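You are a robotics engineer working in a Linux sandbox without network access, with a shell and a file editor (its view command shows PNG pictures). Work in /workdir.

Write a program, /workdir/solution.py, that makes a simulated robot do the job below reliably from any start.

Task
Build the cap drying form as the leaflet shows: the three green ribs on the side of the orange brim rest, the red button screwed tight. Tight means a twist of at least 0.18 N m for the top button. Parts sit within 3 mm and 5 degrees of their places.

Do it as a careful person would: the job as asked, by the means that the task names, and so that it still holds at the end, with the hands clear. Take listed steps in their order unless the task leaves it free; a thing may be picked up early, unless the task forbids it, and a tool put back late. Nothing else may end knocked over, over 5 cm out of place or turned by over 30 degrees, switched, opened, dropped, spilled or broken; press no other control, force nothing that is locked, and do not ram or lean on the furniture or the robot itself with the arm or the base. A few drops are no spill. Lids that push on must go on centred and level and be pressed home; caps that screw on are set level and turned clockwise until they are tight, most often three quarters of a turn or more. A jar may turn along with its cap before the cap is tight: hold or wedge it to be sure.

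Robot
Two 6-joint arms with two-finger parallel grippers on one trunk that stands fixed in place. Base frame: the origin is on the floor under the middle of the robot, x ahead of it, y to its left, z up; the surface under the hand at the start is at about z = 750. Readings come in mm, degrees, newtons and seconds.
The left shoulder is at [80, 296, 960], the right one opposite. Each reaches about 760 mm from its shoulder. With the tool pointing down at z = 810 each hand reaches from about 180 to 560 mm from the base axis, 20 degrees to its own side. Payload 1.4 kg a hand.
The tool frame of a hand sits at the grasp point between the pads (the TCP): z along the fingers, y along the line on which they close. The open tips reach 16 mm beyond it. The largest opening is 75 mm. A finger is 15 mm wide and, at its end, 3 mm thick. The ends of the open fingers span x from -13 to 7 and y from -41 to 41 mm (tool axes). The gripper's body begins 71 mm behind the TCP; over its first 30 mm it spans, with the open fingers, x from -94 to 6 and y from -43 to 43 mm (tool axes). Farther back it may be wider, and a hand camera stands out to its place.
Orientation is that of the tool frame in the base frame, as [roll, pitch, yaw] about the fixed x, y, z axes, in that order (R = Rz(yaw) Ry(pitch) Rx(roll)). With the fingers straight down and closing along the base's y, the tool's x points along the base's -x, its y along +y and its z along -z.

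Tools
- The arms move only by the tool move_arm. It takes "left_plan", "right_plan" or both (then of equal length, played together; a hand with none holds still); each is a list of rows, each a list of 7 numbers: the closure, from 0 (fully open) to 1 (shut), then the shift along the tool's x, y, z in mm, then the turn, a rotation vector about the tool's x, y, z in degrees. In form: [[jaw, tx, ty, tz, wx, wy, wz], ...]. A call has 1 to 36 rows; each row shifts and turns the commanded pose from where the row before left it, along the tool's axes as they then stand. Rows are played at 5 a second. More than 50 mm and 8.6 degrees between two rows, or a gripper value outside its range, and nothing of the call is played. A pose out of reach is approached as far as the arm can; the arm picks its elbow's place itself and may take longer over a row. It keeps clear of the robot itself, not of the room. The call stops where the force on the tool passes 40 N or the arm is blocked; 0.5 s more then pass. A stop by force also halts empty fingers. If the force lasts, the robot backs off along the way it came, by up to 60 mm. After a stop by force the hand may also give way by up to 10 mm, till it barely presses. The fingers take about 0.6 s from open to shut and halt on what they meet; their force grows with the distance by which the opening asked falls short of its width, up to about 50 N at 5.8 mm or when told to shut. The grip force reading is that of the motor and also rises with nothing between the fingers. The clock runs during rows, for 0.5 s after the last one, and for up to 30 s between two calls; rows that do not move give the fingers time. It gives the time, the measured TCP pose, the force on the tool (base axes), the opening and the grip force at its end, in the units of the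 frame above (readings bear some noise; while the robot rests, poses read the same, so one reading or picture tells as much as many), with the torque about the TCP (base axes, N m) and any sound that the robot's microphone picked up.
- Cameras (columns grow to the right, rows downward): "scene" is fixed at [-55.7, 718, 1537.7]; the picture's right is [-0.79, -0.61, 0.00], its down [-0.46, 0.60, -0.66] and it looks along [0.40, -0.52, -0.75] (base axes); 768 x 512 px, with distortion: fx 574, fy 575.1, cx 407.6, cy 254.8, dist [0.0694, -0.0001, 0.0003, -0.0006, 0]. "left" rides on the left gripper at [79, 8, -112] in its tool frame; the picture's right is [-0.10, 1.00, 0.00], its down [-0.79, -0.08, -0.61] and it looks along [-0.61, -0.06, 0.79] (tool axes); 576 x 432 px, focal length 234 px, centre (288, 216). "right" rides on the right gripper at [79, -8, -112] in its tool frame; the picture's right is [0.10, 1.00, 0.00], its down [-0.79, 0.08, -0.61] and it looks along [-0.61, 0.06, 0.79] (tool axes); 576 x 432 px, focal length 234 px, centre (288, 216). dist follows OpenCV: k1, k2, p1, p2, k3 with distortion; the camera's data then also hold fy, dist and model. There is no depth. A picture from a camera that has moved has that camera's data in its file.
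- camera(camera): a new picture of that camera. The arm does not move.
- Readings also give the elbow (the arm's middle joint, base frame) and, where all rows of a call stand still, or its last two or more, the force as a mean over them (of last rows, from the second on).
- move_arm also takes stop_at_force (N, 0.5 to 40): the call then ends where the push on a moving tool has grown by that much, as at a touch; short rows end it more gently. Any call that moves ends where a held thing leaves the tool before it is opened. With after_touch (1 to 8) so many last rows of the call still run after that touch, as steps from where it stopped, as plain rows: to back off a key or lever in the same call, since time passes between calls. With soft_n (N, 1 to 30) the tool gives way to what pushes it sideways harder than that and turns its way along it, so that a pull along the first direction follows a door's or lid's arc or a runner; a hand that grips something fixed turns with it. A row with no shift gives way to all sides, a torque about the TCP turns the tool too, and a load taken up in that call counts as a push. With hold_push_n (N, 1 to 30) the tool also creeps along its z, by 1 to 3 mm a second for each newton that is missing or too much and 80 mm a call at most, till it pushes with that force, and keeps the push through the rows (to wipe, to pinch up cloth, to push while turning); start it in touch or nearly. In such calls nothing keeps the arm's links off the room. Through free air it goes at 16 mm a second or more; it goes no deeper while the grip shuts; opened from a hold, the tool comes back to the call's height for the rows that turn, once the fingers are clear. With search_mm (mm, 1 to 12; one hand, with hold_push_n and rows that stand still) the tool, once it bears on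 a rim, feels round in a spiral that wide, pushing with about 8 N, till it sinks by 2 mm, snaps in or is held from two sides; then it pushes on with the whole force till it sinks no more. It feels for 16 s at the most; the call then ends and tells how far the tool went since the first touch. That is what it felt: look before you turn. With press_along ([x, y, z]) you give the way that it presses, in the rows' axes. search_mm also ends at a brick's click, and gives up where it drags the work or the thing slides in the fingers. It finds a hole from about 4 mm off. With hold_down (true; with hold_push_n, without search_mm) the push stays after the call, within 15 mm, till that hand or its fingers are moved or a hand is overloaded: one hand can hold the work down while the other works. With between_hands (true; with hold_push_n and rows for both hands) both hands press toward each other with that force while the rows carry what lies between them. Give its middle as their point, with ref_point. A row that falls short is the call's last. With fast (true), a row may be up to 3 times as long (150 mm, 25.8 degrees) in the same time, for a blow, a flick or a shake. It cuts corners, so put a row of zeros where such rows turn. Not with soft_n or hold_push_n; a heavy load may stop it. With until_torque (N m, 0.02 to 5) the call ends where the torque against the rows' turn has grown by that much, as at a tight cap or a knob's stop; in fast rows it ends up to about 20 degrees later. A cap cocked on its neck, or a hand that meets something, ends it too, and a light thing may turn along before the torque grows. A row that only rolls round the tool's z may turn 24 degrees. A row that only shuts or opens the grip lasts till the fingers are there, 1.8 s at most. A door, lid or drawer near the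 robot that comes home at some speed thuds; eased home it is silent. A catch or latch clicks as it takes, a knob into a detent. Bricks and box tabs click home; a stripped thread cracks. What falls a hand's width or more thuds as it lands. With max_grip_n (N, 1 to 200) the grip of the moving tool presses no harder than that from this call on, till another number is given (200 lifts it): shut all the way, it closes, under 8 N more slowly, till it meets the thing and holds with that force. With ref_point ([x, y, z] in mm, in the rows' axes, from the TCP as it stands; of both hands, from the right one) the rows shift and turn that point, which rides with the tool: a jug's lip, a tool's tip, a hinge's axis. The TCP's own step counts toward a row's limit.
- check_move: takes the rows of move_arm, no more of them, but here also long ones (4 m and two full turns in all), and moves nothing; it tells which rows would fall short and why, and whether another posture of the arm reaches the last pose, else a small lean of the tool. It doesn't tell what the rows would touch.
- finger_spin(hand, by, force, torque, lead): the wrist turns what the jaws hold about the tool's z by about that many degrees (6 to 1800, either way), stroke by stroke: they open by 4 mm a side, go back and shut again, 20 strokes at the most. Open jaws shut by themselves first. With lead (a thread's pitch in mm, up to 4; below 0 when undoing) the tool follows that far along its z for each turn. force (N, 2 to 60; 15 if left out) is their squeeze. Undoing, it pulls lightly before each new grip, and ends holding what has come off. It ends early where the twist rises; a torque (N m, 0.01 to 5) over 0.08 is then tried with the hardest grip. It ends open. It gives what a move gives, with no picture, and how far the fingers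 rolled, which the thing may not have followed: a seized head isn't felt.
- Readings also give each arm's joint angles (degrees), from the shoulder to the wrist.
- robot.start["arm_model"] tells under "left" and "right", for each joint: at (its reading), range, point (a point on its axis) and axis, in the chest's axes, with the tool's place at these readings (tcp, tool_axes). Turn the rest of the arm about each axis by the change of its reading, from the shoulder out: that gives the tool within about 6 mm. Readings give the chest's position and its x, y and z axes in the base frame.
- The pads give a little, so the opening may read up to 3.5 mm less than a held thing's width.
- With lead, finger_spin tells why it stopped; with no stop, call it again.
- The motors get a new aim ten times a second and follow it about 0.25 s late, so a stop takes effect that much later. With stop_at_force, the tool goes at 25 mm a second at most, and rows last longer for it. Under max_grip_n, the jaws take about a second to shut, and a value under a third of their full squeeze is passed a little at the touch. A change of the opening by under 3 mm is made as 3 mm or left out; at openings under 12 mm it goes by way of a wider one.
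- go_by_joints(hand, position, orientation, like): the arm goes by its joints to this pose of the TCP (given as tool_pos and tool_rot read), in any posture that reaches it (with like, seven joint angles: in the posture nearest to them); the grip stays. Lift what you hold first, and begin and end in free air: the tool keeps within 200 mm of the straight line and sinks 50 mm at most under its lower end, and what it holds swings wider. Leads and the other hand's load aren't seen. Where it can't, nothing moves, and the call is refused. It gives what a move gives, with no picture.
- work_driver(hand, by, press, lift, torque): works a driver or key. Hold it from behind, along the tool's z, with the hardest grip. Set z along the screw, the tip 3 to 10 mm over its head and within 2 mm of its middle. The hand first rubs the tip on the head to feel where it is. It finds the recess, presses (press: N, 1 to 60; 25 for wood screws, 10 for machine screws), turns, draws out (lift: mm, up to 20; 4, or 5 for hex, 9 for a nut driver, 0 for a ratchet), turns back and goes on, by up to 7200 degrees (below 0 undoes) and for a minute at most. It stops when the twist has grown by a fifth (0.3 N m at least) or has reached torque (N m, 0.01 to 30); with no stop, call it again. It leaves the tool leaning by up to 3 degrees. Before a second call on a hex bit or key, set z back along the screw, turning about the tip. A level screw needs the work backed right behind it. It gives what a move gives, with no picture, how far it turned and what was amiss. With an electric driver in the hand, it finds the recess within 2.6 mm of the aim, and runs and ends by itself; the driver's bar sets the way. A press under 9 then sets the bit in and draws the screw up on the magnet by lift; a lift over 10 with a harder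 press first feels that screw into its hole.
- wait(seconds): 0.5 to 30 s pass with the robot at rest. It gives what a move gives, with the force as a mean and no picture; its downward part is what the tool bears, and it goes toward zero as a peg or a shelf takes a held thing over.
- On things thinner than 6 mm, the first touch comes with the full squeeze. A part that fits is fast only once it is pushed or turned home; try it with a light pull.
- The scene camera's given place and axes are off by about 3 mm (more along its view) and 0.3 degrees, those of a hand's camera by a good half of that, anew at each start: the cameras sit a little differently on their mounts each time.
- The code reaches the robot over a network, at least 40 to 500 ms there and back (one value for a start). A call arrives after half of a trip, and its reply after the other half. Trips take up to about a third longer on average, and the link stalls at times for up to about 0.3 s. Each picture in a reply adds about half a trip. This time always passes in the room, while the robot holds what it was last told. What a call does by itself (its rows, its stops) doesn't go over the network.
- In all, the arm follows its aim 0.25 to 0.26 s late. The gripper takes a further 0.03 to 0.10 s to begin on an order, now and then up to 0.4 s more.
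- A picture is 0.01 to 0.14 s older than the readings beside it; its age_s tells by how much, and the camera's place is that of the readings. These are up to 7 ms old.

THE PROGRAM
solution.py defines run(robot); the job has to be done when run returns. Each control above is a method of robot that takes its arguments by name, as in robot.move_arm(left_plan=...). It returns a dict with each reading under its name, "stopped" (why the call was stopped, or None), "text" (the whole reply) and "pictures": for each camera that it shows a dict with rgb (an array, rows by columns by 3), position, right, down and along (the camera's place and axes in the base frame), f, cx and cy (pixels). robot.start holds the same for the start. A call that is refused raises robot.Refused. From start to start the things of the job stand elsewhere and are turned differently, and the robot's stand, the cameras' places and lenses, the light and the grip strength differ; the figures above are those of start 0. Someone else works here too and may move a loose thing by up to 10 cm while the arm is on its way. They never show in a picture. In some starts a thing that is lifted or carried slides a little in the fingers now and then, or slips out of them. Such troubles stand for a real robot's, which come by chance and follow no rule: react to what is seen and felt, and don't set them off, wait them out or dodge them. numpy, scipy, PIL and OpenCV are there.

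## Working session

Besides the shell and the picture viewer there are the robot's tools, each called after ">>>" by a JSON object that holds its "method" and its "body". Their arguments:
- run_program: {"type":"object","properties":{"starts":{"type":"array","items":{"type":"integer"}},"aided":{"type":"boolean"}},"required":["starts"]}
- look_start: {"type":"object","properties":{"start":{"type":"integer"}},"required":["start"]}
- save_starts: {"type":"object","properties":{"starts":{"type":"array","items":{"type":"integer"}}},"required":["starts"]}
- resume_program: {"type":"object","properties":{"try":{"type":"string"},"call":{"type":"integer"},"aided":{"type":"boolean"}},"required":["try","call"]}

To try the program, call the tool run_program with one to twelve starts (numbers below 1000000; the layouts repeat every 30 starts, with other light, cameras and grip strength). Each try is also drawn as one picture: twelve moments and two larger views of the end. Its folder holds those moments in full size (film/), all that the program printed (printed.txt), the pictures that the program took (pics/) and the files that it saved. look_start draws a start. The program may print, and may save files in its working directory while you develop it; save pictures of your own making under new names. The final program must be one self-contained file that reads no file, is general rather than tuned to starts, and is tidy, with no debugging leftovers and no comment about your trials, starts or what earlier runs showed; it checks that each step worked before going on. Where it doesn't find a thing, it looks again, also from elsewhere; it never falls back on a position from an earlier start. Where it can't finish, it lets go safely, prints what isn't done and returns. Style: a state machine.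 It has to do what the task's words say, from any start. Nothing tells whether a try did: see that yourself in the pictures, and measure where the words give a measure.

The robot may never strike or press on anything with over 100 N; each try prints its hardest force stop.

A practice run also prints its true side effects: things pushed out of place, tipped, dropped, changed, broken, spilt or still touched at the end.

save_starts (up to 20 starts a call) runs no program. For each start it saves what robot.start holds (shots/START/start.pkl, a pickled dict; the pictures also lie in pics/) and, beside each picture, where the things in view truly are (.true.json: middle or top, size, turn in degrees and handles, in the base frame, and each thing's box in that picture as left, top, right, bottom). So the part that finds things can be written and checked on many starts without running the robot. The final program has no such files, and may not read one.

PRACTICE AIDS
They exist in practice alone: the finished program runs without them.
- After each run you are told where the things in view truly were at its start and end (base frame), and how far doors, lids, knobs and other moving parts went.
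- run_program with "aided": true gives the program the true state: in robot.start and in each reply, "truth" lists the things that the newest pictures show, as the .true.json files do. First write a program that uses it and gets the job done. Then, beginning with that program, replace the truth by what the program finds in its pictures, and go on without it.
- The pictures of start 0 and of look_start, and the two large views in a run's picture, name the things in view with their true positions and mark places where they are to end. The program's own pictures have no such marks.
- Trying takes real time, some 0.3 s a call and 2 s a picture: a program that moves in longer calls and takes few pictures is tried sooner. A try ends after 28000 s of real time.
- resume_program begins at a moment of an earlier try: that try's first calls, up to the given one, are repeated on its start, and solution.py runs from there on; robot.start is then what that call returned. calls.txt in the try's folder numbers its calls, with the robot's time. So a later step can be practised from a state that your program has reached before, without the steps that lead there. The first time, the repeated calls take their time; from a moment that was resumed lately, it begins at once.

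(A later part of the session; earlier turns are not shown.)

View /workdir/runs/020_start42/film.png

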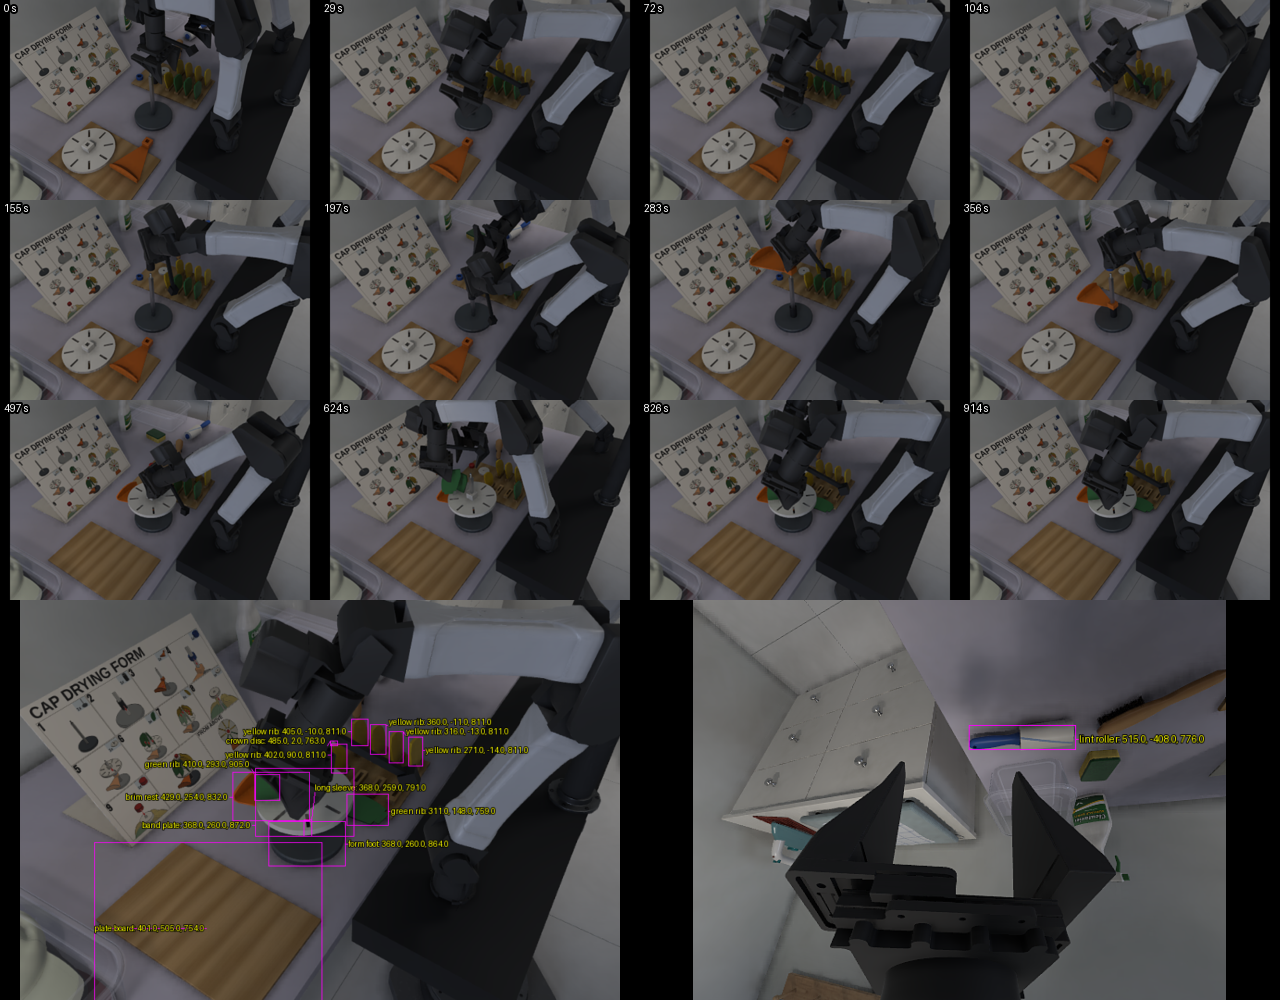

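```bash
cd /workdir; ls; wc -l src/*; cat build.sh; ls runs | tail -20
```

```text
build.sh
exp
kin0.py
old
pics
runs
shots
solution.py
src
start0
v
    15 src/00_head.py
   160 src/10_math.py
   123 src/20_shapes.py
   120 src/22_parts.py
    25 src/25_robot_body.py
   138 src/30_picture.py
   315 src/40_world.py
   133 src/50_room.py
   200 src/55_eyes.py
   148 src/60_arms.py
   253 src/65_plans.py
    33 src/67_views.py
   664 src/70_job.py
  2327 total
#!/bin/bash
# build.sh final | dev [extra.py] [resume state file]
cd /workdir
cat src/*.py > solution.py
if [ "$1" != final ]; then
  cat exp/tail.py >> solution.py
  [ -n "$2" ] && [ "$2" != - ] && cat $2 >> solution.py
  [ -n "$3" ] && python3 -c "
import sys,base64,zlib
print('import base64,zlib\nRESUME=%r\nRESUME_DATA=zlib.decompress(base64.b64decode(%r))'%(sys.argv[1],base64.b64encode(zlib.compress(open(sys.argv[1],'rb').read()))))" $3 >> solution.py
fi
python3 -c "compile(open('solution.py').read(),'s','exec')" && wc -l solution.py
016_start13
016_start4
016_start5
016_start7
016_start8
017_start1
017_start13
017_start3
017_start9
018_start36
018_start39
018_start41
018_start59
019_start36
020_start31
020_start32
020_start40
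020_start42
020_start49
020_start54
```

```bash
cd /workdir; cat src/70_job.py
```

```text
# ---------------------------------------------------------------- the job

THINGS = ['board', 'plate', 'brim', 'foot', 'sleeve', 'disc', 'collar', 'button'] + RIBS
STEPS = ['sleeve', 'brim', 'collar', 'plate', 'green', 'yellow', 'disc', 'button']
STATIONS = [(380, -70), (520, -20), (450, 200), (430, 420), (260, 360), (560, 320), (560, 100), (560, -200), (340, -200),
            (330, 110), (240, 500), (240, 220), (380, 560), (660, 0), (230, 0)]
OVERLOOKS = [((66, 56, 76, 46), (0, 25, -25)), ((76, 86, 96), (0, 25, -25, 60, -60))]  # camera's dips and turns
RACK_SHIFTS = [tr(0, 45 * k, 0) for k in (0, 1, -1)]
SEARCH_RADII = [0, 0, 0.7, 1.2, 1.2, 2, 2, 3]
THREAD_PITCH, LIGHT_GRIP, HARDEST_GRIP = 1.25, 12, 200
TIGHT_PEAK, TIGHT_MEAN = 0.35, 0.28  # N m: the twist asked for, plus what joint friction adds to one reading or to many
MAX_TROUBLES, MAX_MOVES, MAX_DRAGS, MAX_STROKES = 8, 14, 6, 30
FREE = 99.0


class Lost(Trouble):
    """A thing is not where it was believed to be."""

    def __init__(self, name):
        super().__init__(f'the {name} is not where it was')
        self.name = name


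def opening(name):
    """The point of a part that meets its place first."""
    return np.array([TAB_MIDDLE, 0, -TAB_LENGTH] if is_rib(name) else [0., 0, 0])


class Job:
    """The state machine. Each state is a method that returns the next one."""

    def __init__(self, robot):
        self.robot, self.world = robot, World(robot.start)
        self.eyes = Eyes(robot, self.world)
        self.arms = {hand: Arm(robot, self.world, hand) for hand in SIDE}
        self.lenses = {hand: Picture(hand, robot.start['pictures'][hand]) for hand in SIDE}
        self.move, self.placed, self.inspected, self.drags, self.strokes = None, {}, False, 0, 0
        self.troubles, self.failed, self.moves = collections.Counter(), collections.Counter(), collections.Counter()
        self.trouble = None
        # Things to be found: where to look first, which may lie in any way or be on the form, and what rides on them.
        self.clues, self.doubted, self.strayed, self.seats = [], set(), set(), {}
        self.riders = {'board': [(name, 'board', holder) for name, holder in zip(RIBS, HOLDERS)]}

    def run(self, state):
        while state:
            try:
                state = state()
            except Trouble as trouble:
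                self.trouble = str(trouble)
                if isinstance(trouble, Lost):
                    self.doubted.add(trouble.name)
                    self.clues.append(self.middle(trouble.name))
                if self.move:
                    self.failed[grip_key(*self.move[1:4])] += 1
                self.troubles[len(self.placed)] += 1
                state = self.recover if self.troubles[len(self.placed)] <= MAX_TROUBLES else self.give_up

    # ------------------------------------------------------------ finding the things

    def begin(self):
        for arm in self.arms.values():
            arm.send([arm.joints - [0, 12, 0, 0, 0, 0]])
            arm.anchor()
        for arm in self.arms.values():
            arm.park()
        return self.survey

    def middle(self, name):
        return apply(self.world.pose(name), self.world.shape[name].points.mean(0))

    def held(self):
        return next((name for name, parent in self.world.parent.items() if parent in SIDE), None)

    def look(self, hand, *names):
        """Takes a picture with a hand's camera. Returns the fits of the named things."""
        return self.eyes.update(self.eyes.picture(hand), names)

    def sight(self, hand, name):
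        """Looks at a thing that should be before the hand. Returns the picture, or None if the thing is hidden."""
        picture = self.eyes.picture(hand)
        fit = self.eyes.update(picture, ['plate'] * (self.world.parent[name] == 'plate') + [name])[-1]
        if fit and not good(fit):
            raise Lost(name)
        return fit and picture

    def overlook(self, point, hands=None, distances=(360, 410, 460, 510, 300)):
        """A picture of a place on the table from above, or None if no hand gets there."""
        busy = self.world.parent.get(self.held())
        for hand in hands or sorted(SIDE, key=lambda hand: SIDE[hand] * (120 - point[1]) + 300 * (hand == busy)):
            room = Room(self.world, hand, ignore=[OTHER[hand]])
            for q in itertools.chain(*(viewpoints(room, np.r_[point[:2], BOARD_Z], distances, depressions, turns_, (20,))
                                       for depressions, turns_ in OVERLOOKS)):
                self.arms[OTHER[hand]].park()
                self.arms[hand].travel(q)
                return self.eyes.picture(hand)
        return None

    def observe(self, hand, point, names, doubt):
        """Brings a free hand's camera to where it tells most about these things."""
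        for q in best_viewpoints(self.world, self.lenses[hand], point, names, doubt)[:4]:
            if Room(self.world, hand).path(self.arms[hand].joints, q):
                return self.arms[hand].travel(q)

    def lose(self, name):
        """Forgets where a thing is, but not what rides on it."""
        world = self.world
        riders = [part for part in THINGS if part in world.parent and part != name
                  and name in (world.parent[part], world.holder(part))]
        if riders:
            self.riders[name] = [(part, world.parent[part], inv(world.pose(name)) @ world.pose(part)) for part in riders]
        if world.parent[name] in SIDE and self.move and self.move.parent:
            self.seats[name] = self.move.parent, self.move.seat
        elif world.parent[name] in world.parent:
            self.seats[name] = world.parent[name], world.base[name]
        self.clues.append(self.middle(name))
        self.strayed.add(name)
        self.placed.pop(name, None)
        world.forget(name)

    def missing(self):
        riding = [part for riders in self.riders.values() for part, _, _ in riders]
        return [name for name in THINGS if name not in self.world.parent and name not in riding]

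    def check_things(self, picture):
        """Follows the loose and the doubted things in a picture, and forgets those that are gone."""
        world = self.world
        for name in sorted(THINGS, key=lambda name: world.parent.get(name) is not None):
            if name in world.parent and (world.parent[name] is None or name in self.doubted - {self.held()}):
                if name == 'board' and name in self.riders:
                    self.eyes.reconsider(picture, name, RACK_SHIFTS, sideways(name, 2, 0.5))
                elif world.parent[name] is None:
                    world.loosen(name, sideways(name, 1.5, 0.5))
                fit, = self.eyes.update(picture, [name])
                if good(fit):
                    self.doubted.discard(name)
                    if name in SQUARE_PARTS and 'brim' not in self.placed or name == 'plate' and name not in self.placed:
                        self.eyes.tell_turn(picture, name)
                elif fit or name in self.doubted:
                    self.doubted.discard(name)
                    self.lose(name)

    def find(self, picture, name):
        world, (parent, seat) = self.world, self.seats.get(name, (None, None))
        if parent in world.parent:
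            world.put(name, world.pose(parent) @ seat, [2, 2, 3, 3, 3, 3], parent)
            fit = world.fit(picture, name)
            if merit(fit) > 0.6:
                return world.accept(fit)
            world.forget(name)
        shape = Shape().include(shape_of(name), np.eye(4))
        for part, _, T in self.riders.get(name, []):
            shape.include(shape_of(part), T)
        poses, spread = resting_poses(name, name in self.strayed)
        if len(shape.solids) > len(shape_of(name).solids) and name == 'foot':
            poses = [poses[0] @ rz(angle) for angle in range(0, 360, 8)]
        if self.eyes.search(picture, name, poses, spread, shape) and (name in ('board', 'foot', 'plate') or name in self.strayed):
            self.clues.append(self.middle(name))

    def survey(self):
        """Looks round until everything is found."""
        world, stations = self.world, itertools.cycle(STATIONS)
        for count in range(2 * len(STATIONS)):
            if not self.clues and not self.missing():
                break
            if count == 8:
                self.strayed.update(self.missing())
            if self.clues and not (self.missing() and count < 4 and not self.strayed | self.doubted):
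                place = self.clues.pop()
            else:
                place = next(stations)
            picture = self.overlook(place)
            if picture:
                self.check_things(picture)
                for name in self.missing():
                    self.find(picture, name)
        if self.missing():
            raise Trouble('not found: ' + ', '.join(self.missing()))
        for name, riders in self.riders.items():
            world.shape[name] = shape_of(name)
            for part, parent, T in riders:
                world.put(part, world.pose(name) @ T, [0.6, 0.3, 0.2, 0.5, 0.3, 0.5], parent)
        self.riders, self.doubted = {}, set()
        return self.plan

    # ------------------------------------------------------------ deciding what to do next

    def rib_slots(self, colour):
        """The slots that ribs of a colour belong in: the green ones face the brim rest."""
        ahead = yaw(self.world.pose('brim')) - yaw(self.world.pose('plate'))
        return [k for k in range(8) if (abs(wrap(45 * k - ahead)) < 67) == (colour == 'green')]

    def to_do(self, step):
        """The parts of a step of the leaflet that are not yet in their places."""
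        if not is_rib(step):
            return [] if step in self.placed else [step]
        slots = self.rib_slots(step) if {'brim', 'plate'} <= set(self.placed) & set(self.world.parent) else []
        return [name for name in RIBS if kind(name) == step and self.placed.get(name) not in slots]

    def plan_rib(self, colour):
        """The next move of a rib. One that is on its way comes first; if it is in its slot, it is only pressed home."""
        world, ribs = self.world, self.to_do(colour)
        slots = {k: None for k in range(8) if k not in self.placed.values()}
        targets = [k for k in self.rib_slots(colour) if k in slots]
        begun = [name for name in ribs if world.parent[name] in (*SIDE, 'plate') and name not in self.placed][:1]
        planner = RibPlanner(world, (begun or ribs)[0], self.failed)
        if not begun:
            slots.update({k: name for name, k in self.placed.items() if kind(name) == colour and name not in ribs})
        elif not self.held():
            own = [k for k in slots if np.abs(to_vec(inv(world.pose('plate') @ SLOTS[k]) @ world.pose(begun[0]))).max() < 8]
            move = own and planner.next_move(begun, own, dict.fromkeys(own))
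            if move:
                return move._replace(way_in=None)
        return planner.next_move(begun or ribs, targets, slots) or self.held() and planner.next_move(begun, list(slots), slots)

    def plan_part(self, step):
        """How a part gets onto the post, if need be by way of a free spot; or further down, if it is on the post."""
        world, name = self.world, self.held() or step
        falls = gentle_falls(world, name) if self.moves[name] < 2 and not self.held() else []
        for thorough in (False, True):
            ways = grips(world, name, self.failed, thorough)
            for fall in falls + [math.inf] if ways else []:
                move = name == step and plan_stacking(world, name, ways, fall)
                if world.parent[name] == 'foot':
                    move = move and move._replace(way_in=None)
                else:
                    move = move or plan_parking(world, name, ways, fall)
                if move:
                    return move
        return self.held() and plan_parking(world, name, ways)

    def plan(self):
        world = self.world
        step = next((step for step in STEPS if self.to_do(step)), None)
        if step in ('disc', None) and not self.inspected and not self.held():
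            return self.inspect
        if step is None:
            return self.finish
        astray = np.linalg.norm(world.pose('foot')[:3, 3] - work_spot(world))
        if not self.held() and self.drags < MAX_DRAGS and astray > (30 if self.drags else 0) and plan_drag(world):
            return self.take_post
        self.move = self.plan_rib(step) if is_rib(step) else self.plan_part(step)
        if not self.move or self.moves[self.move.name] > MAX_MOVES:
            self.clues.append(self.middle(self.to_do(step)[0]))
            raise Trouble(f'no way to bring the {step} part to its place')
        self.moves[self.move.name] += 1
        return self.carry if self.held() else self.pick

    # ------------------------------------------------------------ drawing the foot within good reach

    def take_post(self):
        world = self.world
        self.drags += 1
        self.move = plan_drag(world)
        hand = self.move.hand
        arm = self.arms[hand]
        self.arms[OTHER[hand]].park()
        arm.jaws(55)
        for back in (70, 50):
            arm.travel_to(world.pose('foot') @ self.move.grasp @ tr(0, 0, -back))
            picture = self.sight(hand, 'foot')
            if picture and 'brim' not in self.placed:
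                self.eyes.tell_turn(picture, 'foot')
            self.move = plan_drag(world, [hand], square=True)
            if not self.move:
                raise Trouble('the post is out of reach')
        arm.travel_to(world.pose('foot') @ self.move.grasp @ tr(0, 0, -45))
        for back in (22, 0):
            self.sight(hand, 'foot')
            arm.slide(world.pose('foot') @ self.move.grasp @ tr(0, 0, -back))
        if not 9 < arm.jaws(0, max_grip_n=HARDEST_GRIP) < 18:
            raise Lost('foot')
        return self.drag

    def drag(self):
        world, move = self.world, self.move
        arm = self.arms[move.hand]
        level = arm.pose[2, 3]
        for _ in range(6):
            end = move.seat @ move.grasp
            end[2, 3] = arm.pose[2, 3]
            way = (end - arm.pose)[:3, 3]
            if np.linalg.norm(way) < 15 and abs(to_vec(end @ inv(arm.pose))[5]) < 6 or end[2, 3] > level + 20:
                break
            path = [arm.joints] * 3 + arm.line(blend(arm.pose, end, min(1, 60 / np.linalg.norm(way))), 6, arm.pose)
            force = FOOT_DRAG * normalised(way) + [0, 0, FOOT_PULL]
            arm.follow([q + arm.bias + share * arm.lead(q, force) for share, q in itertools.zip_longest(
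                [0, 0.5] + [1] * len(path) + [0.7, 0.3, 0], path, fillvalue=path[-1])])
        arm.relax()
        held = arm.pose @ inv(move.grasp)
        T = tr(*apply(held, [0, 0, move.grasp[2, 3]])[:2], TABLE_Z) @ rz(heading(held[:3, 1]) - 90)
        world.put('foot', T, [15, 15, 0.3, 0.1, 0.1, 5])
        world.confine('foot', move.hand, T, T @ tr(0, 0, move.grasp[2, 3]) @ rz(yaw(move.grasp)), [12, 1.5, FREE, FREE, FREE, 1])
< truncated lines 294-355 >
...me, sideways(name, 1.5, 1))
        picture = self.sight(move.hand, name)
        if not picture:
            picture = self.overlook(self.middle(name), [move.hand], (230, 280, 340, 400))
            if not (picture and good(*self.eyes.update(picture, [name]))):
                raise Lost(name)
            arm.travel_to(self.grasp_pose(rise(name)))
        if name == 'plate' and self.eyes.tell_turn(picture, name):
            return self.plan
        arm.slide(self.grasp_pose(rise(name) / 2))
        self.sight(move.hand, name)
        for _ in range(2):
            arm.slide(self.grasp_pose(), trust=0.3)
            self.look(move.hand, name)
            if np.abs(to_vec(inv(arm.pose) @ self.grasp_pose())).max() < 1.2:
                break
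        if np.linalg.norm((arm.pose - self.grasp_pose())[:3, 3]) > 7:
            raise Trouble(f'the hand does not get down to the {name}')
        self.close_on(name, max_grip_n=HARDEST_GRIP)
        world.loosen(name, [0.4, 2, 0.4, 3, 1, 3], arm.pose)
        world.confine(name, move.hand, arm.pose @ inv(move.grasp), arm.pose, [FREE, 0.15, FREE, 0.3, FREE, 0.3])
        if move.way_in is None:
            return self.screw if name == 'button' else self.lower
        arm.slide(tr(0, 0, 32) @ arm.pose)
        return self.carry

    def carry(self):
        world, move = self.world, self.move
        arm = self.arms[move.hand]
        self.strokes = 0
        self.arms[OTHER[move.hand]].park()
        self.look(move.hand, move.name)
        arm.travel_to(self.target(move.way_in))
        if abs(world.width[move.hand] + 1 - GRIP_WIDTH[kind(move.name)]) > 4:
            raise Trouble(f'the {move.name} has slipped')
        world.loosen(move.name, [0.7, 0, 0.7, 0, 1.5, 0], arm.pose)
        if move.parent == 'board':
            self.look(move.hand, move.name, 'board')
            return self.lower
        world.loosen(move.parent, [0.2, 0.2, 0, 0.2, 0.2, 0.5] if is_rib(move.name) else sideways('foot', 0.3, 0.2))
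        return self.align

    def hover(self, height, cameras, rounds):
        """Holds the part this far over its seat, as exactly as these cameras tell."""
        move = self.move
        for _ in range(rounds):
            self.arms[move.hand].slide(self.target(tr(0, 0, height)))
            self.watch(cameras)
            if np.abs(self.offset() - [0, 0, height, 0, 0, 0]).max() < 1:
                break

    def watch(self, cameras):
        """Looks at the held part and its place."""
        move = self.move
        self.world.loosen(move.name, [0.2, 0, 0.2, 0, 0.3, 0], self.arms[move.hand].pose)
        fits = [self.look(camera, move.parent, move.name)[0] for camera in cameras]
        if any(fits) and not any(map(good, fits)):
            raise Lost(self.world.holder(move.parent))

    def align(self):
        world, move = self.world, self.move
        cameras = [move.hand]
        self.watch(cameras)
        if self.misfit(world) > 0.55:
            cameras.append(OTHER[move.hand])
            point = (world.pose(move.parent) @ move.seat @ tr(opening(move.name) + [0, 0, self.gate()]))[:3, 3]
            self.observe(cameras[1], point, [move.name, move.parent], self.misfit)
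            self.watch(cameras[::-1])
        if move.seat[2, 3] < SHOULDER and not is_rib(move.name):
            self.hover(STUD_TOP + 6 - move.seat[2, 3], cameras, 1)
        self.hover(self.gate() + 4, cameras, 3)
        return self.insert

    def press(self, shift, radius=0.0):
        """Aims the held part at this shift from its seat, and then round a circle about that."""
        arm, twist = self.arms[self.move.hand], radius * (self.move.name in ('brim', 'plate'))
        round_ = [tr(shift + radius * unit(angle)) @ rz(twist * unit(1.5 * angle)[1]) for angle in range(0, 720, 45)]
        arm.guide(arm.line(self.target(tr(shift)), 4)
                  + arm.readings([self.target(T) for T in (round_ if radius else []) + [tr(shift)]]), trust=0)

    def insert(self):
        """Feels the part into its place, leading its aim sideways against what the soft joints let it miss."""
        name, gate, lead, radii = self.move.name, self.gate(), np.zeros(2), list(SEARCH_RADII)
        while self.offset()[2] > max(gate - 7, 1.5):
            before = self.offset()[2]
            self.press(np.r_[lead, min(before, gate) - (3 if name == 'button' else 5)], radii[0] * (name != 'button'))
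            offset = self.offset()
            lead -= 0.7 * offset[:2]
            if name == 'button' and (np.hypot(*offset[:2]) < 1 or len(radii) < 5):
                break
            if offset[2] > min(before, gate + 0.5) - 2 or name == 'button':
                if not radii[1:]:
                    raise Trouble(f'the {name} does not go on')
                radii.pop(0)
                self.press(np.r_[lead, offset[2] + 1])
        return self.start_thread if name == 'button' else self.lower

    def lower(self):
        move, stalls = self.move, 0
        while stalls < 3:
            before = self.offset()[2]
            self.press(np.r_[0, 0, max(before - 40, move.lift or -3)], 0.7 * stalls)
            if self.offset()[2] < move.lift + (4 if move.lift else 0.8):
                break
            stalls += self.offset()[2] > before - 1
        if self.offset()[2] > move.lift + 8:
            raise Trouble(f'the {move.name} sticks on its way down')
        return self.release

    def release(self):
        world, move = self.world, self.move
        arm = self.arms[move.hand]
        self.arms[OTHER[move.hand]].park()
        arm.relax()
        arm.jaws(GRIP_WIDTH[kind(move.name)] + (10 if is_rib(move.name) else 16))
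        seat = world.pose(move.parent) @ move.seat
        if move.parent == 'board':
            world.put(move.name, seat, [4, 4, 1, 0.3, 0.3, 3])
            self.eyes.votes.pop(move.name, None)
        else:
            world.put(move.name, seat, [0.7, 0.7, 2, 1.5, 1.5, 1], move.parent)
        self.withdraw(arm)
        return self.plan if move.parent == 'board' else self.verify

    def verify(self):
        """Checks that the part sits in its place, from elsewhere if it isn't well seen from here."""
        world, move = self.world, self.move
        name, hand = move.name, move.hand

        def doubt(belief):
            return math.sqrt(belief.doubt(name, move.parent, belief.pose(name))[2, 2])

        if not good(self.look(hand, move.parent, name)[1]) or doubt(world) > 0.9:
            self.observe(hand, self.middle(name), [move.parent, name], doubt)
            picture = self.eyes.picture(hand)
            if not good(self.eyes.update(picture, [move.parent, name])[1]):
                self.eyes.reconsider(picture, name, [tr(0, 0, up) for up in np.arange(0, move.lift + 20, 6)], [0, 0, 3, 1, 1, 0])
                if not good(*self.eyes.update(picture, [name])):
                    raise Lost(name)
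        offset = self.offset()
        if not -4 < offset[2] < 2 or np.hypot(offset[3], offset[4]) > 4:
            raise Trouble(f'the {name} is not fully down')
        seat = world.pose(move.parent) @ move.seat
        world.confine(name, move.parent, seat, seat, [0.4, 0.3, 0.5, 0.5, 0.5, 1])
        self.placed[name], self.inspected = move.slot, False
        return self.plan

    def inspect(self):
        """Looks the form over with both hands' cameras. A rib that has got out of its place is to be set anew."""
        world, seen = self.world, set()
        parts = [name for name in self.placed if name in RIBS + ['disc', 'button']]
        for name in parts:
            world.loosen(name, [0.7, 0.7, 1.5, 2.5, 1.5, 0])
        for hand in SIDE:
            picture = self.overlook(self.middle('plate'), [hand], (400, 350, 450, 500))
            if picture:
                fits = self.eyes.update(picture, ['plate', *parts])[1:]
                seen.update(name for name, fit in zip(parts, fits) if good(fit) or fit is None)
        self.inspected = True
        for name in set(parts) & set(RIBS):
            seat = world.pose('plate') @ SLOTS[self.placed[name]]
            off = np.abs(to_vec(inv(seat) @ world.pose(name))) - 1.5 * np.sqrt(np.diag(world.doubt(name, 'plate', seat)))
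            if off[2] > 2 or off[3:5].max() > 3.5:
                del self.placed[name]
        if seen and set(parts) - seen:
            self.doubted.update(set(parts) - seen)
            self.clues.append(self.middle('plate'))
            return self.survey
        return self.plan

    # ------------------------------------------------------------ the button

    def swing(self, T, step):
        """Poses from T on round the post, as far as the hand gets, following the thread when turning clockwise."""
        foot, room, poses = self.world.pose('foot'), empty_room(self.world, self.move.hand, 42, ['disc', 'button']), [T]
        for angle in step * np.arange(1, 175 // abs(step) + 1):
            pose = foot @ tr(0, 0, THREAD_PITCH * min(angle, 0) / 360) @ rz(angle) @ inv(foot) @ T
            if strain(room, tr(0, 0, 4) @ pose) == math.inf:
                break
            poses.append(pose)
        return poses

    def start_thread(self):
        """Turns the button onto the stud, and makes sure by a light pull that the thread has caught."""
        world, move = self.world, self.move
        arm = self.arms[move.hand]
        self.arms[OTHER[move.hand]].park()
        path = arm.readings(self.swing(self.target(tr(0, 0, self.offset()[2])), -3))
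        arm.guide([q + arm.lead(q, [0, 0, -2]) for q in path], trust=0)
        T = arm.pose
        arm.slide(tr(0, 0, 8) @ T, trust=0)
        if arm.pose[2, 3] > T[2, 3] + 4:
            raise Trouble('the button has not caught the thread')
        arm.slide(T, trust=0)
        return self.regrip

    def regrip(self):
        """Lets go of the button, turns the hand back and takes it again."""
        world, move = self.world, self.move
        arm = self.arms[move.hand]
        self.strokes += 1
        if self.strokes > MAX_STROKES:
            raise Trouble('the button does not get tight')
        arm.relax()
        self.leave_button()
        arm.guide(arm.readings(self.swing(arm.pose, 5)[::-2][::-1]), shaking=False)
        self.look(move.hand, *RIBS, 'disc')
        self.sight(move.hand, 'button')
        seat = world.pose('foot') @ tr(0, 0, SEAT_HEIGHT['button'] + self.offset()[2])
        arm.slide(seat @ rz(heading((inv(seat) @ arm.pose)[:3, 1]) - heading(move.grasp[:3, 1])) @ move.grasp)
        near = self.offset()[2] < 1.8 or self.strokes > 0.7 * MAX_STROKES
        self.close_on('button', max_grip_n=HARDEST_GRIP if near else LIGHT_GRIP)
        return self.tighten if near else self.screw

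    def leave_button(self):
        """Opens the jaws, leaving the button on the thread."""
        world = self.world
        self.arms[self.move.hand].jaws(42)
        world.rebase('button', 'foot')
        world.loosen('button', [1, 1, 1, 1, 1, 0])
        foot = world.pose('foot')
        upright = foot @ tr(0, 0, SEAT_HEIGHT['button'] + self.offset()[2]) @ rz(yaw(world.pose('button')) - yaw(foot))
        world.confine('button', 'foot', upright, upright, [0.3, 0.3, FREE, 0.5, 0.5, FREE])

    def screw(self):
        """One clockwise stroke with a light grip, which slips if the button gets down."""
        arm = self.arms[self.move.hand]
        arm.jaws(0, max_grip_n=LIGHT_GRIP)
        arm.follow([q + arm.bias for q in arm.readings(self.swing(arm.pose, -5))])
        return self.regrip

    def tighten(self):
        """One clockwise stroke with the hardest grip, step by step, that ends where the button resists enough."""
        arm, twists = self.arms[self.move.hand], []
        for q in arm.readings(self.swing(arm.pose, -3)):
            arm.follow([q + arm.bias])
            twists.append(arm.twist)
            if sum(twist > TIGHT_PEAK for twist in twists) >= 2 or sum(twists[-8:]) / 8 > TIGHT_MEAN:
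                return self.leave_form
        return self.regrip

    def leave_form(self):
        arm = self.arms[self.move.hand]
        arm.relax()
        self.leave_button()
        back, on = self.swing(arm.pose, 5), self.swing(arm.pose, -5)
        arm.guide(arm.readings(max(back, on, key=len)[:abs(len(back) - len(on)) // 2 + 1]))
        self.withdraw(arm)
        self.look(arm.hand, *RIBS, 'disc', 'button')
        if self.offset()[2] > 3:
            raise Trouble('the button is stuck above its seat')
        self.placed['button'], self.inspected = None, False
        return self.plan

    # ------------------------------------------------------------ trouble, and the end

    def clear(self, arm):
        """Opens an empty hand and takes it away from what is near."""
        with contextlib.suppress(Trouble):
            if arm.opening == 0:
                arm.jaws(self.world.width[arm.hand] + 20)
            if Room(self.world, arm.hand).gap(arm.joints) < 12:
                self.withdraw(arm)

    def recover(self):
        """Gets the hands clear, and has a new look at things."""
        world, move, name = self.world, self.move, self.held()
        if name:
            arm = self.arms[world.parent[name]]
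            with contextlib.suppress(Trouble):
                if abs(world.width[arm.hand] + 1 - GRIP_WIDTH[kind(name)]) > 4:
                    self.lose(name)
                elif name == 'button' and self.strokes:
                    self.leave_button()
                elif move and move.parent in world.parent and np.hypot(*self.offset()[:2]) < 15:
                    arm.slide(self.target(tr(0, 0, max(self.offset()[2], self.gate() + 4))), trust=0)
                    arm.slide(self.target(tr(0, 0, self.gate() + 18) if move.way_in is None else move.way_in), trust=0.3)
        for arm in self.arms.values():
            if arm.hand not in world.parent.values():
                self.clear(arm)
        if not self.clues and 'foot' in world.parent:
            self.clues.append(self.middle('foot'))
        return self.survey

    def finish(self):
        for arm in self.arms.values():
            arm.park()
        print('The form is built.')

    def give_up(self):
        """Sets down what is held, gets the hands clear and tells what is not done."""
        name = self.held()
        if name and not (name == 'button' and self.strokes):
            with contextlib.suppress(Trouble):
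                self.move = plan_parking(self.world, name, grips(self.world, name, self.failed))
                if self.move:
                    self.carry()
                    self.lower()
        if name:
            self.world.rebase(name, None)
        for arm in self.arms.values():
            self.clear(arm)
            with contextlib.suppress(Trouble):
                arm.park()
        print(f'Stopped: {self.trouble}. Not done:', ', '.join(step for step in STEPS if self.to_do(step)))


def run(robot):
    job = Job(robot)
    job.run(job.begin)
```

```bash
cd /workdir; sed -n 290,358p src/70_job.py
```

```text
        held = arm.pose @ inv(move.grasp)
        T = tr(*apply(held, [0, 0, move.grasp[2, 3]])[:2], TABLE_Z) @ rz(heading(held[:3, 1]) - 90)
        world.put('foot', T, [15, 15, 0.3, 0.1, 0.1, 5])
        world.confine('foot', move.hand, T, T @ tr(0, 0, move.grasp[2, 3]) @ rz(yaw(move.grasp)), [12, 1.5, FREE, FREE, FREE, 1])
        self.eyes.votes.pop('foot', None)
        arm.jaws(45)
        self.look(move.hand, 'foot')
        self.withdraw(arm, 55)
        self.sight(move.hand, 'foot')
        return self.plan

    # ------------------------------------------------------------ bringing a part to its place

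    def grasp_pose(self, above=0.0):
        return tr(0, 0, above) @ self.world.pose(self.move.name) @ self.move.grasp

    def target(self, offset):
        """The tool pose that brings the held part to this offset from its seat."""
        world, move = self.world, self.move
        return world.pose(move.parent) @ move.seat @ offset @ inv(world.pose(move.name)) @ world.pose(move.hand)

    def offset(self):
        """How the part's opening lies off its place: shift (mm) and turn (degrees)."""
        world, move = self.world, self.move
        at = tr(opening(move.name))
        return to_vec(inv(world.pose(move.parent) @ move.seat @ at) @ world.pose(move.name) @ at)

    def misfit(self, world):
        """The doubt, in millimetres, about where the part's opening is relative to its place."""
        name = self.move.name
        cover = world.doubt(name, self.move.parent, world.pose(name) @ tr(opening(name)))
        weights = [0.5 if is_rib(name) else 1, 1, 0.3, 0.3, 0.3, 0.2 if PERIOD.get(kind(name), 360) else 0]
        return math.sqrt(np.diag(cover) @ np.square(weights))

    def gate(self):
        """How far over its seat the held part is when it begins to go in."""
        move = self.move
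        if is_rib(move.name):
            return TAB_LENGTH
        return (STUD_TOP if move.name in ('disc', 'button') else SHOULDER) - move.seat[2, 3]

    def close_on(self, name, **options):
        """Shuts the jaws on a part; it moves with the hand from then on."""
        world, move = self.world, self.move
        arm = self.arms[move.hand]
        if abs(arm.jaws(0, **options) + 1 - GRIP_WIDTH[kind(name)]) > 3.5:
            raise Lost(name)
        world.rebase(name, move.hand)
        self.placed.pop(name, None)

    def withdraw(self, arm, distance=45):
        """Takes an open hand away from what it held, the way that leaves it most room."""
        room, T = Room(self.world, arm.hand), arm.pose
        ways = [normalised(np.array([0, 0, up]) - back * T[:3, 2]) for up, back in ((1, 0), (1, 1), (0, 1), (-0.4, 1))]

        paths = [list(itertools.takewhile(lambda q: joint_margin(q) > 2, (
            self.world.reading_for(arm.hand, tr(way * length) @ T) for length in np.linspace(0, distance, 7)))) for way in ways]
        arm.guide(max(paths, key=lambda path: sum(room.gap(q, 20) for q in path[1:])) or [arm.joints])

    def pick(self):
        world, move = self.world, self.move
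        arm, name = self.arms[move.hand], move.name
        self.arms[OTHER[move.hand]].park()
        arm.jaws(wide_open(name))
        arm.travel_to(self.grasp_pose(rise(name)))
        world.loosen(name, sideways(name, 1.5, 1))
        picture = self.sight(move.hand, name)
        if not picture:
            picture = self.overlook(self.middle(name), [move.hand], (230, 280, 340, 400))
```

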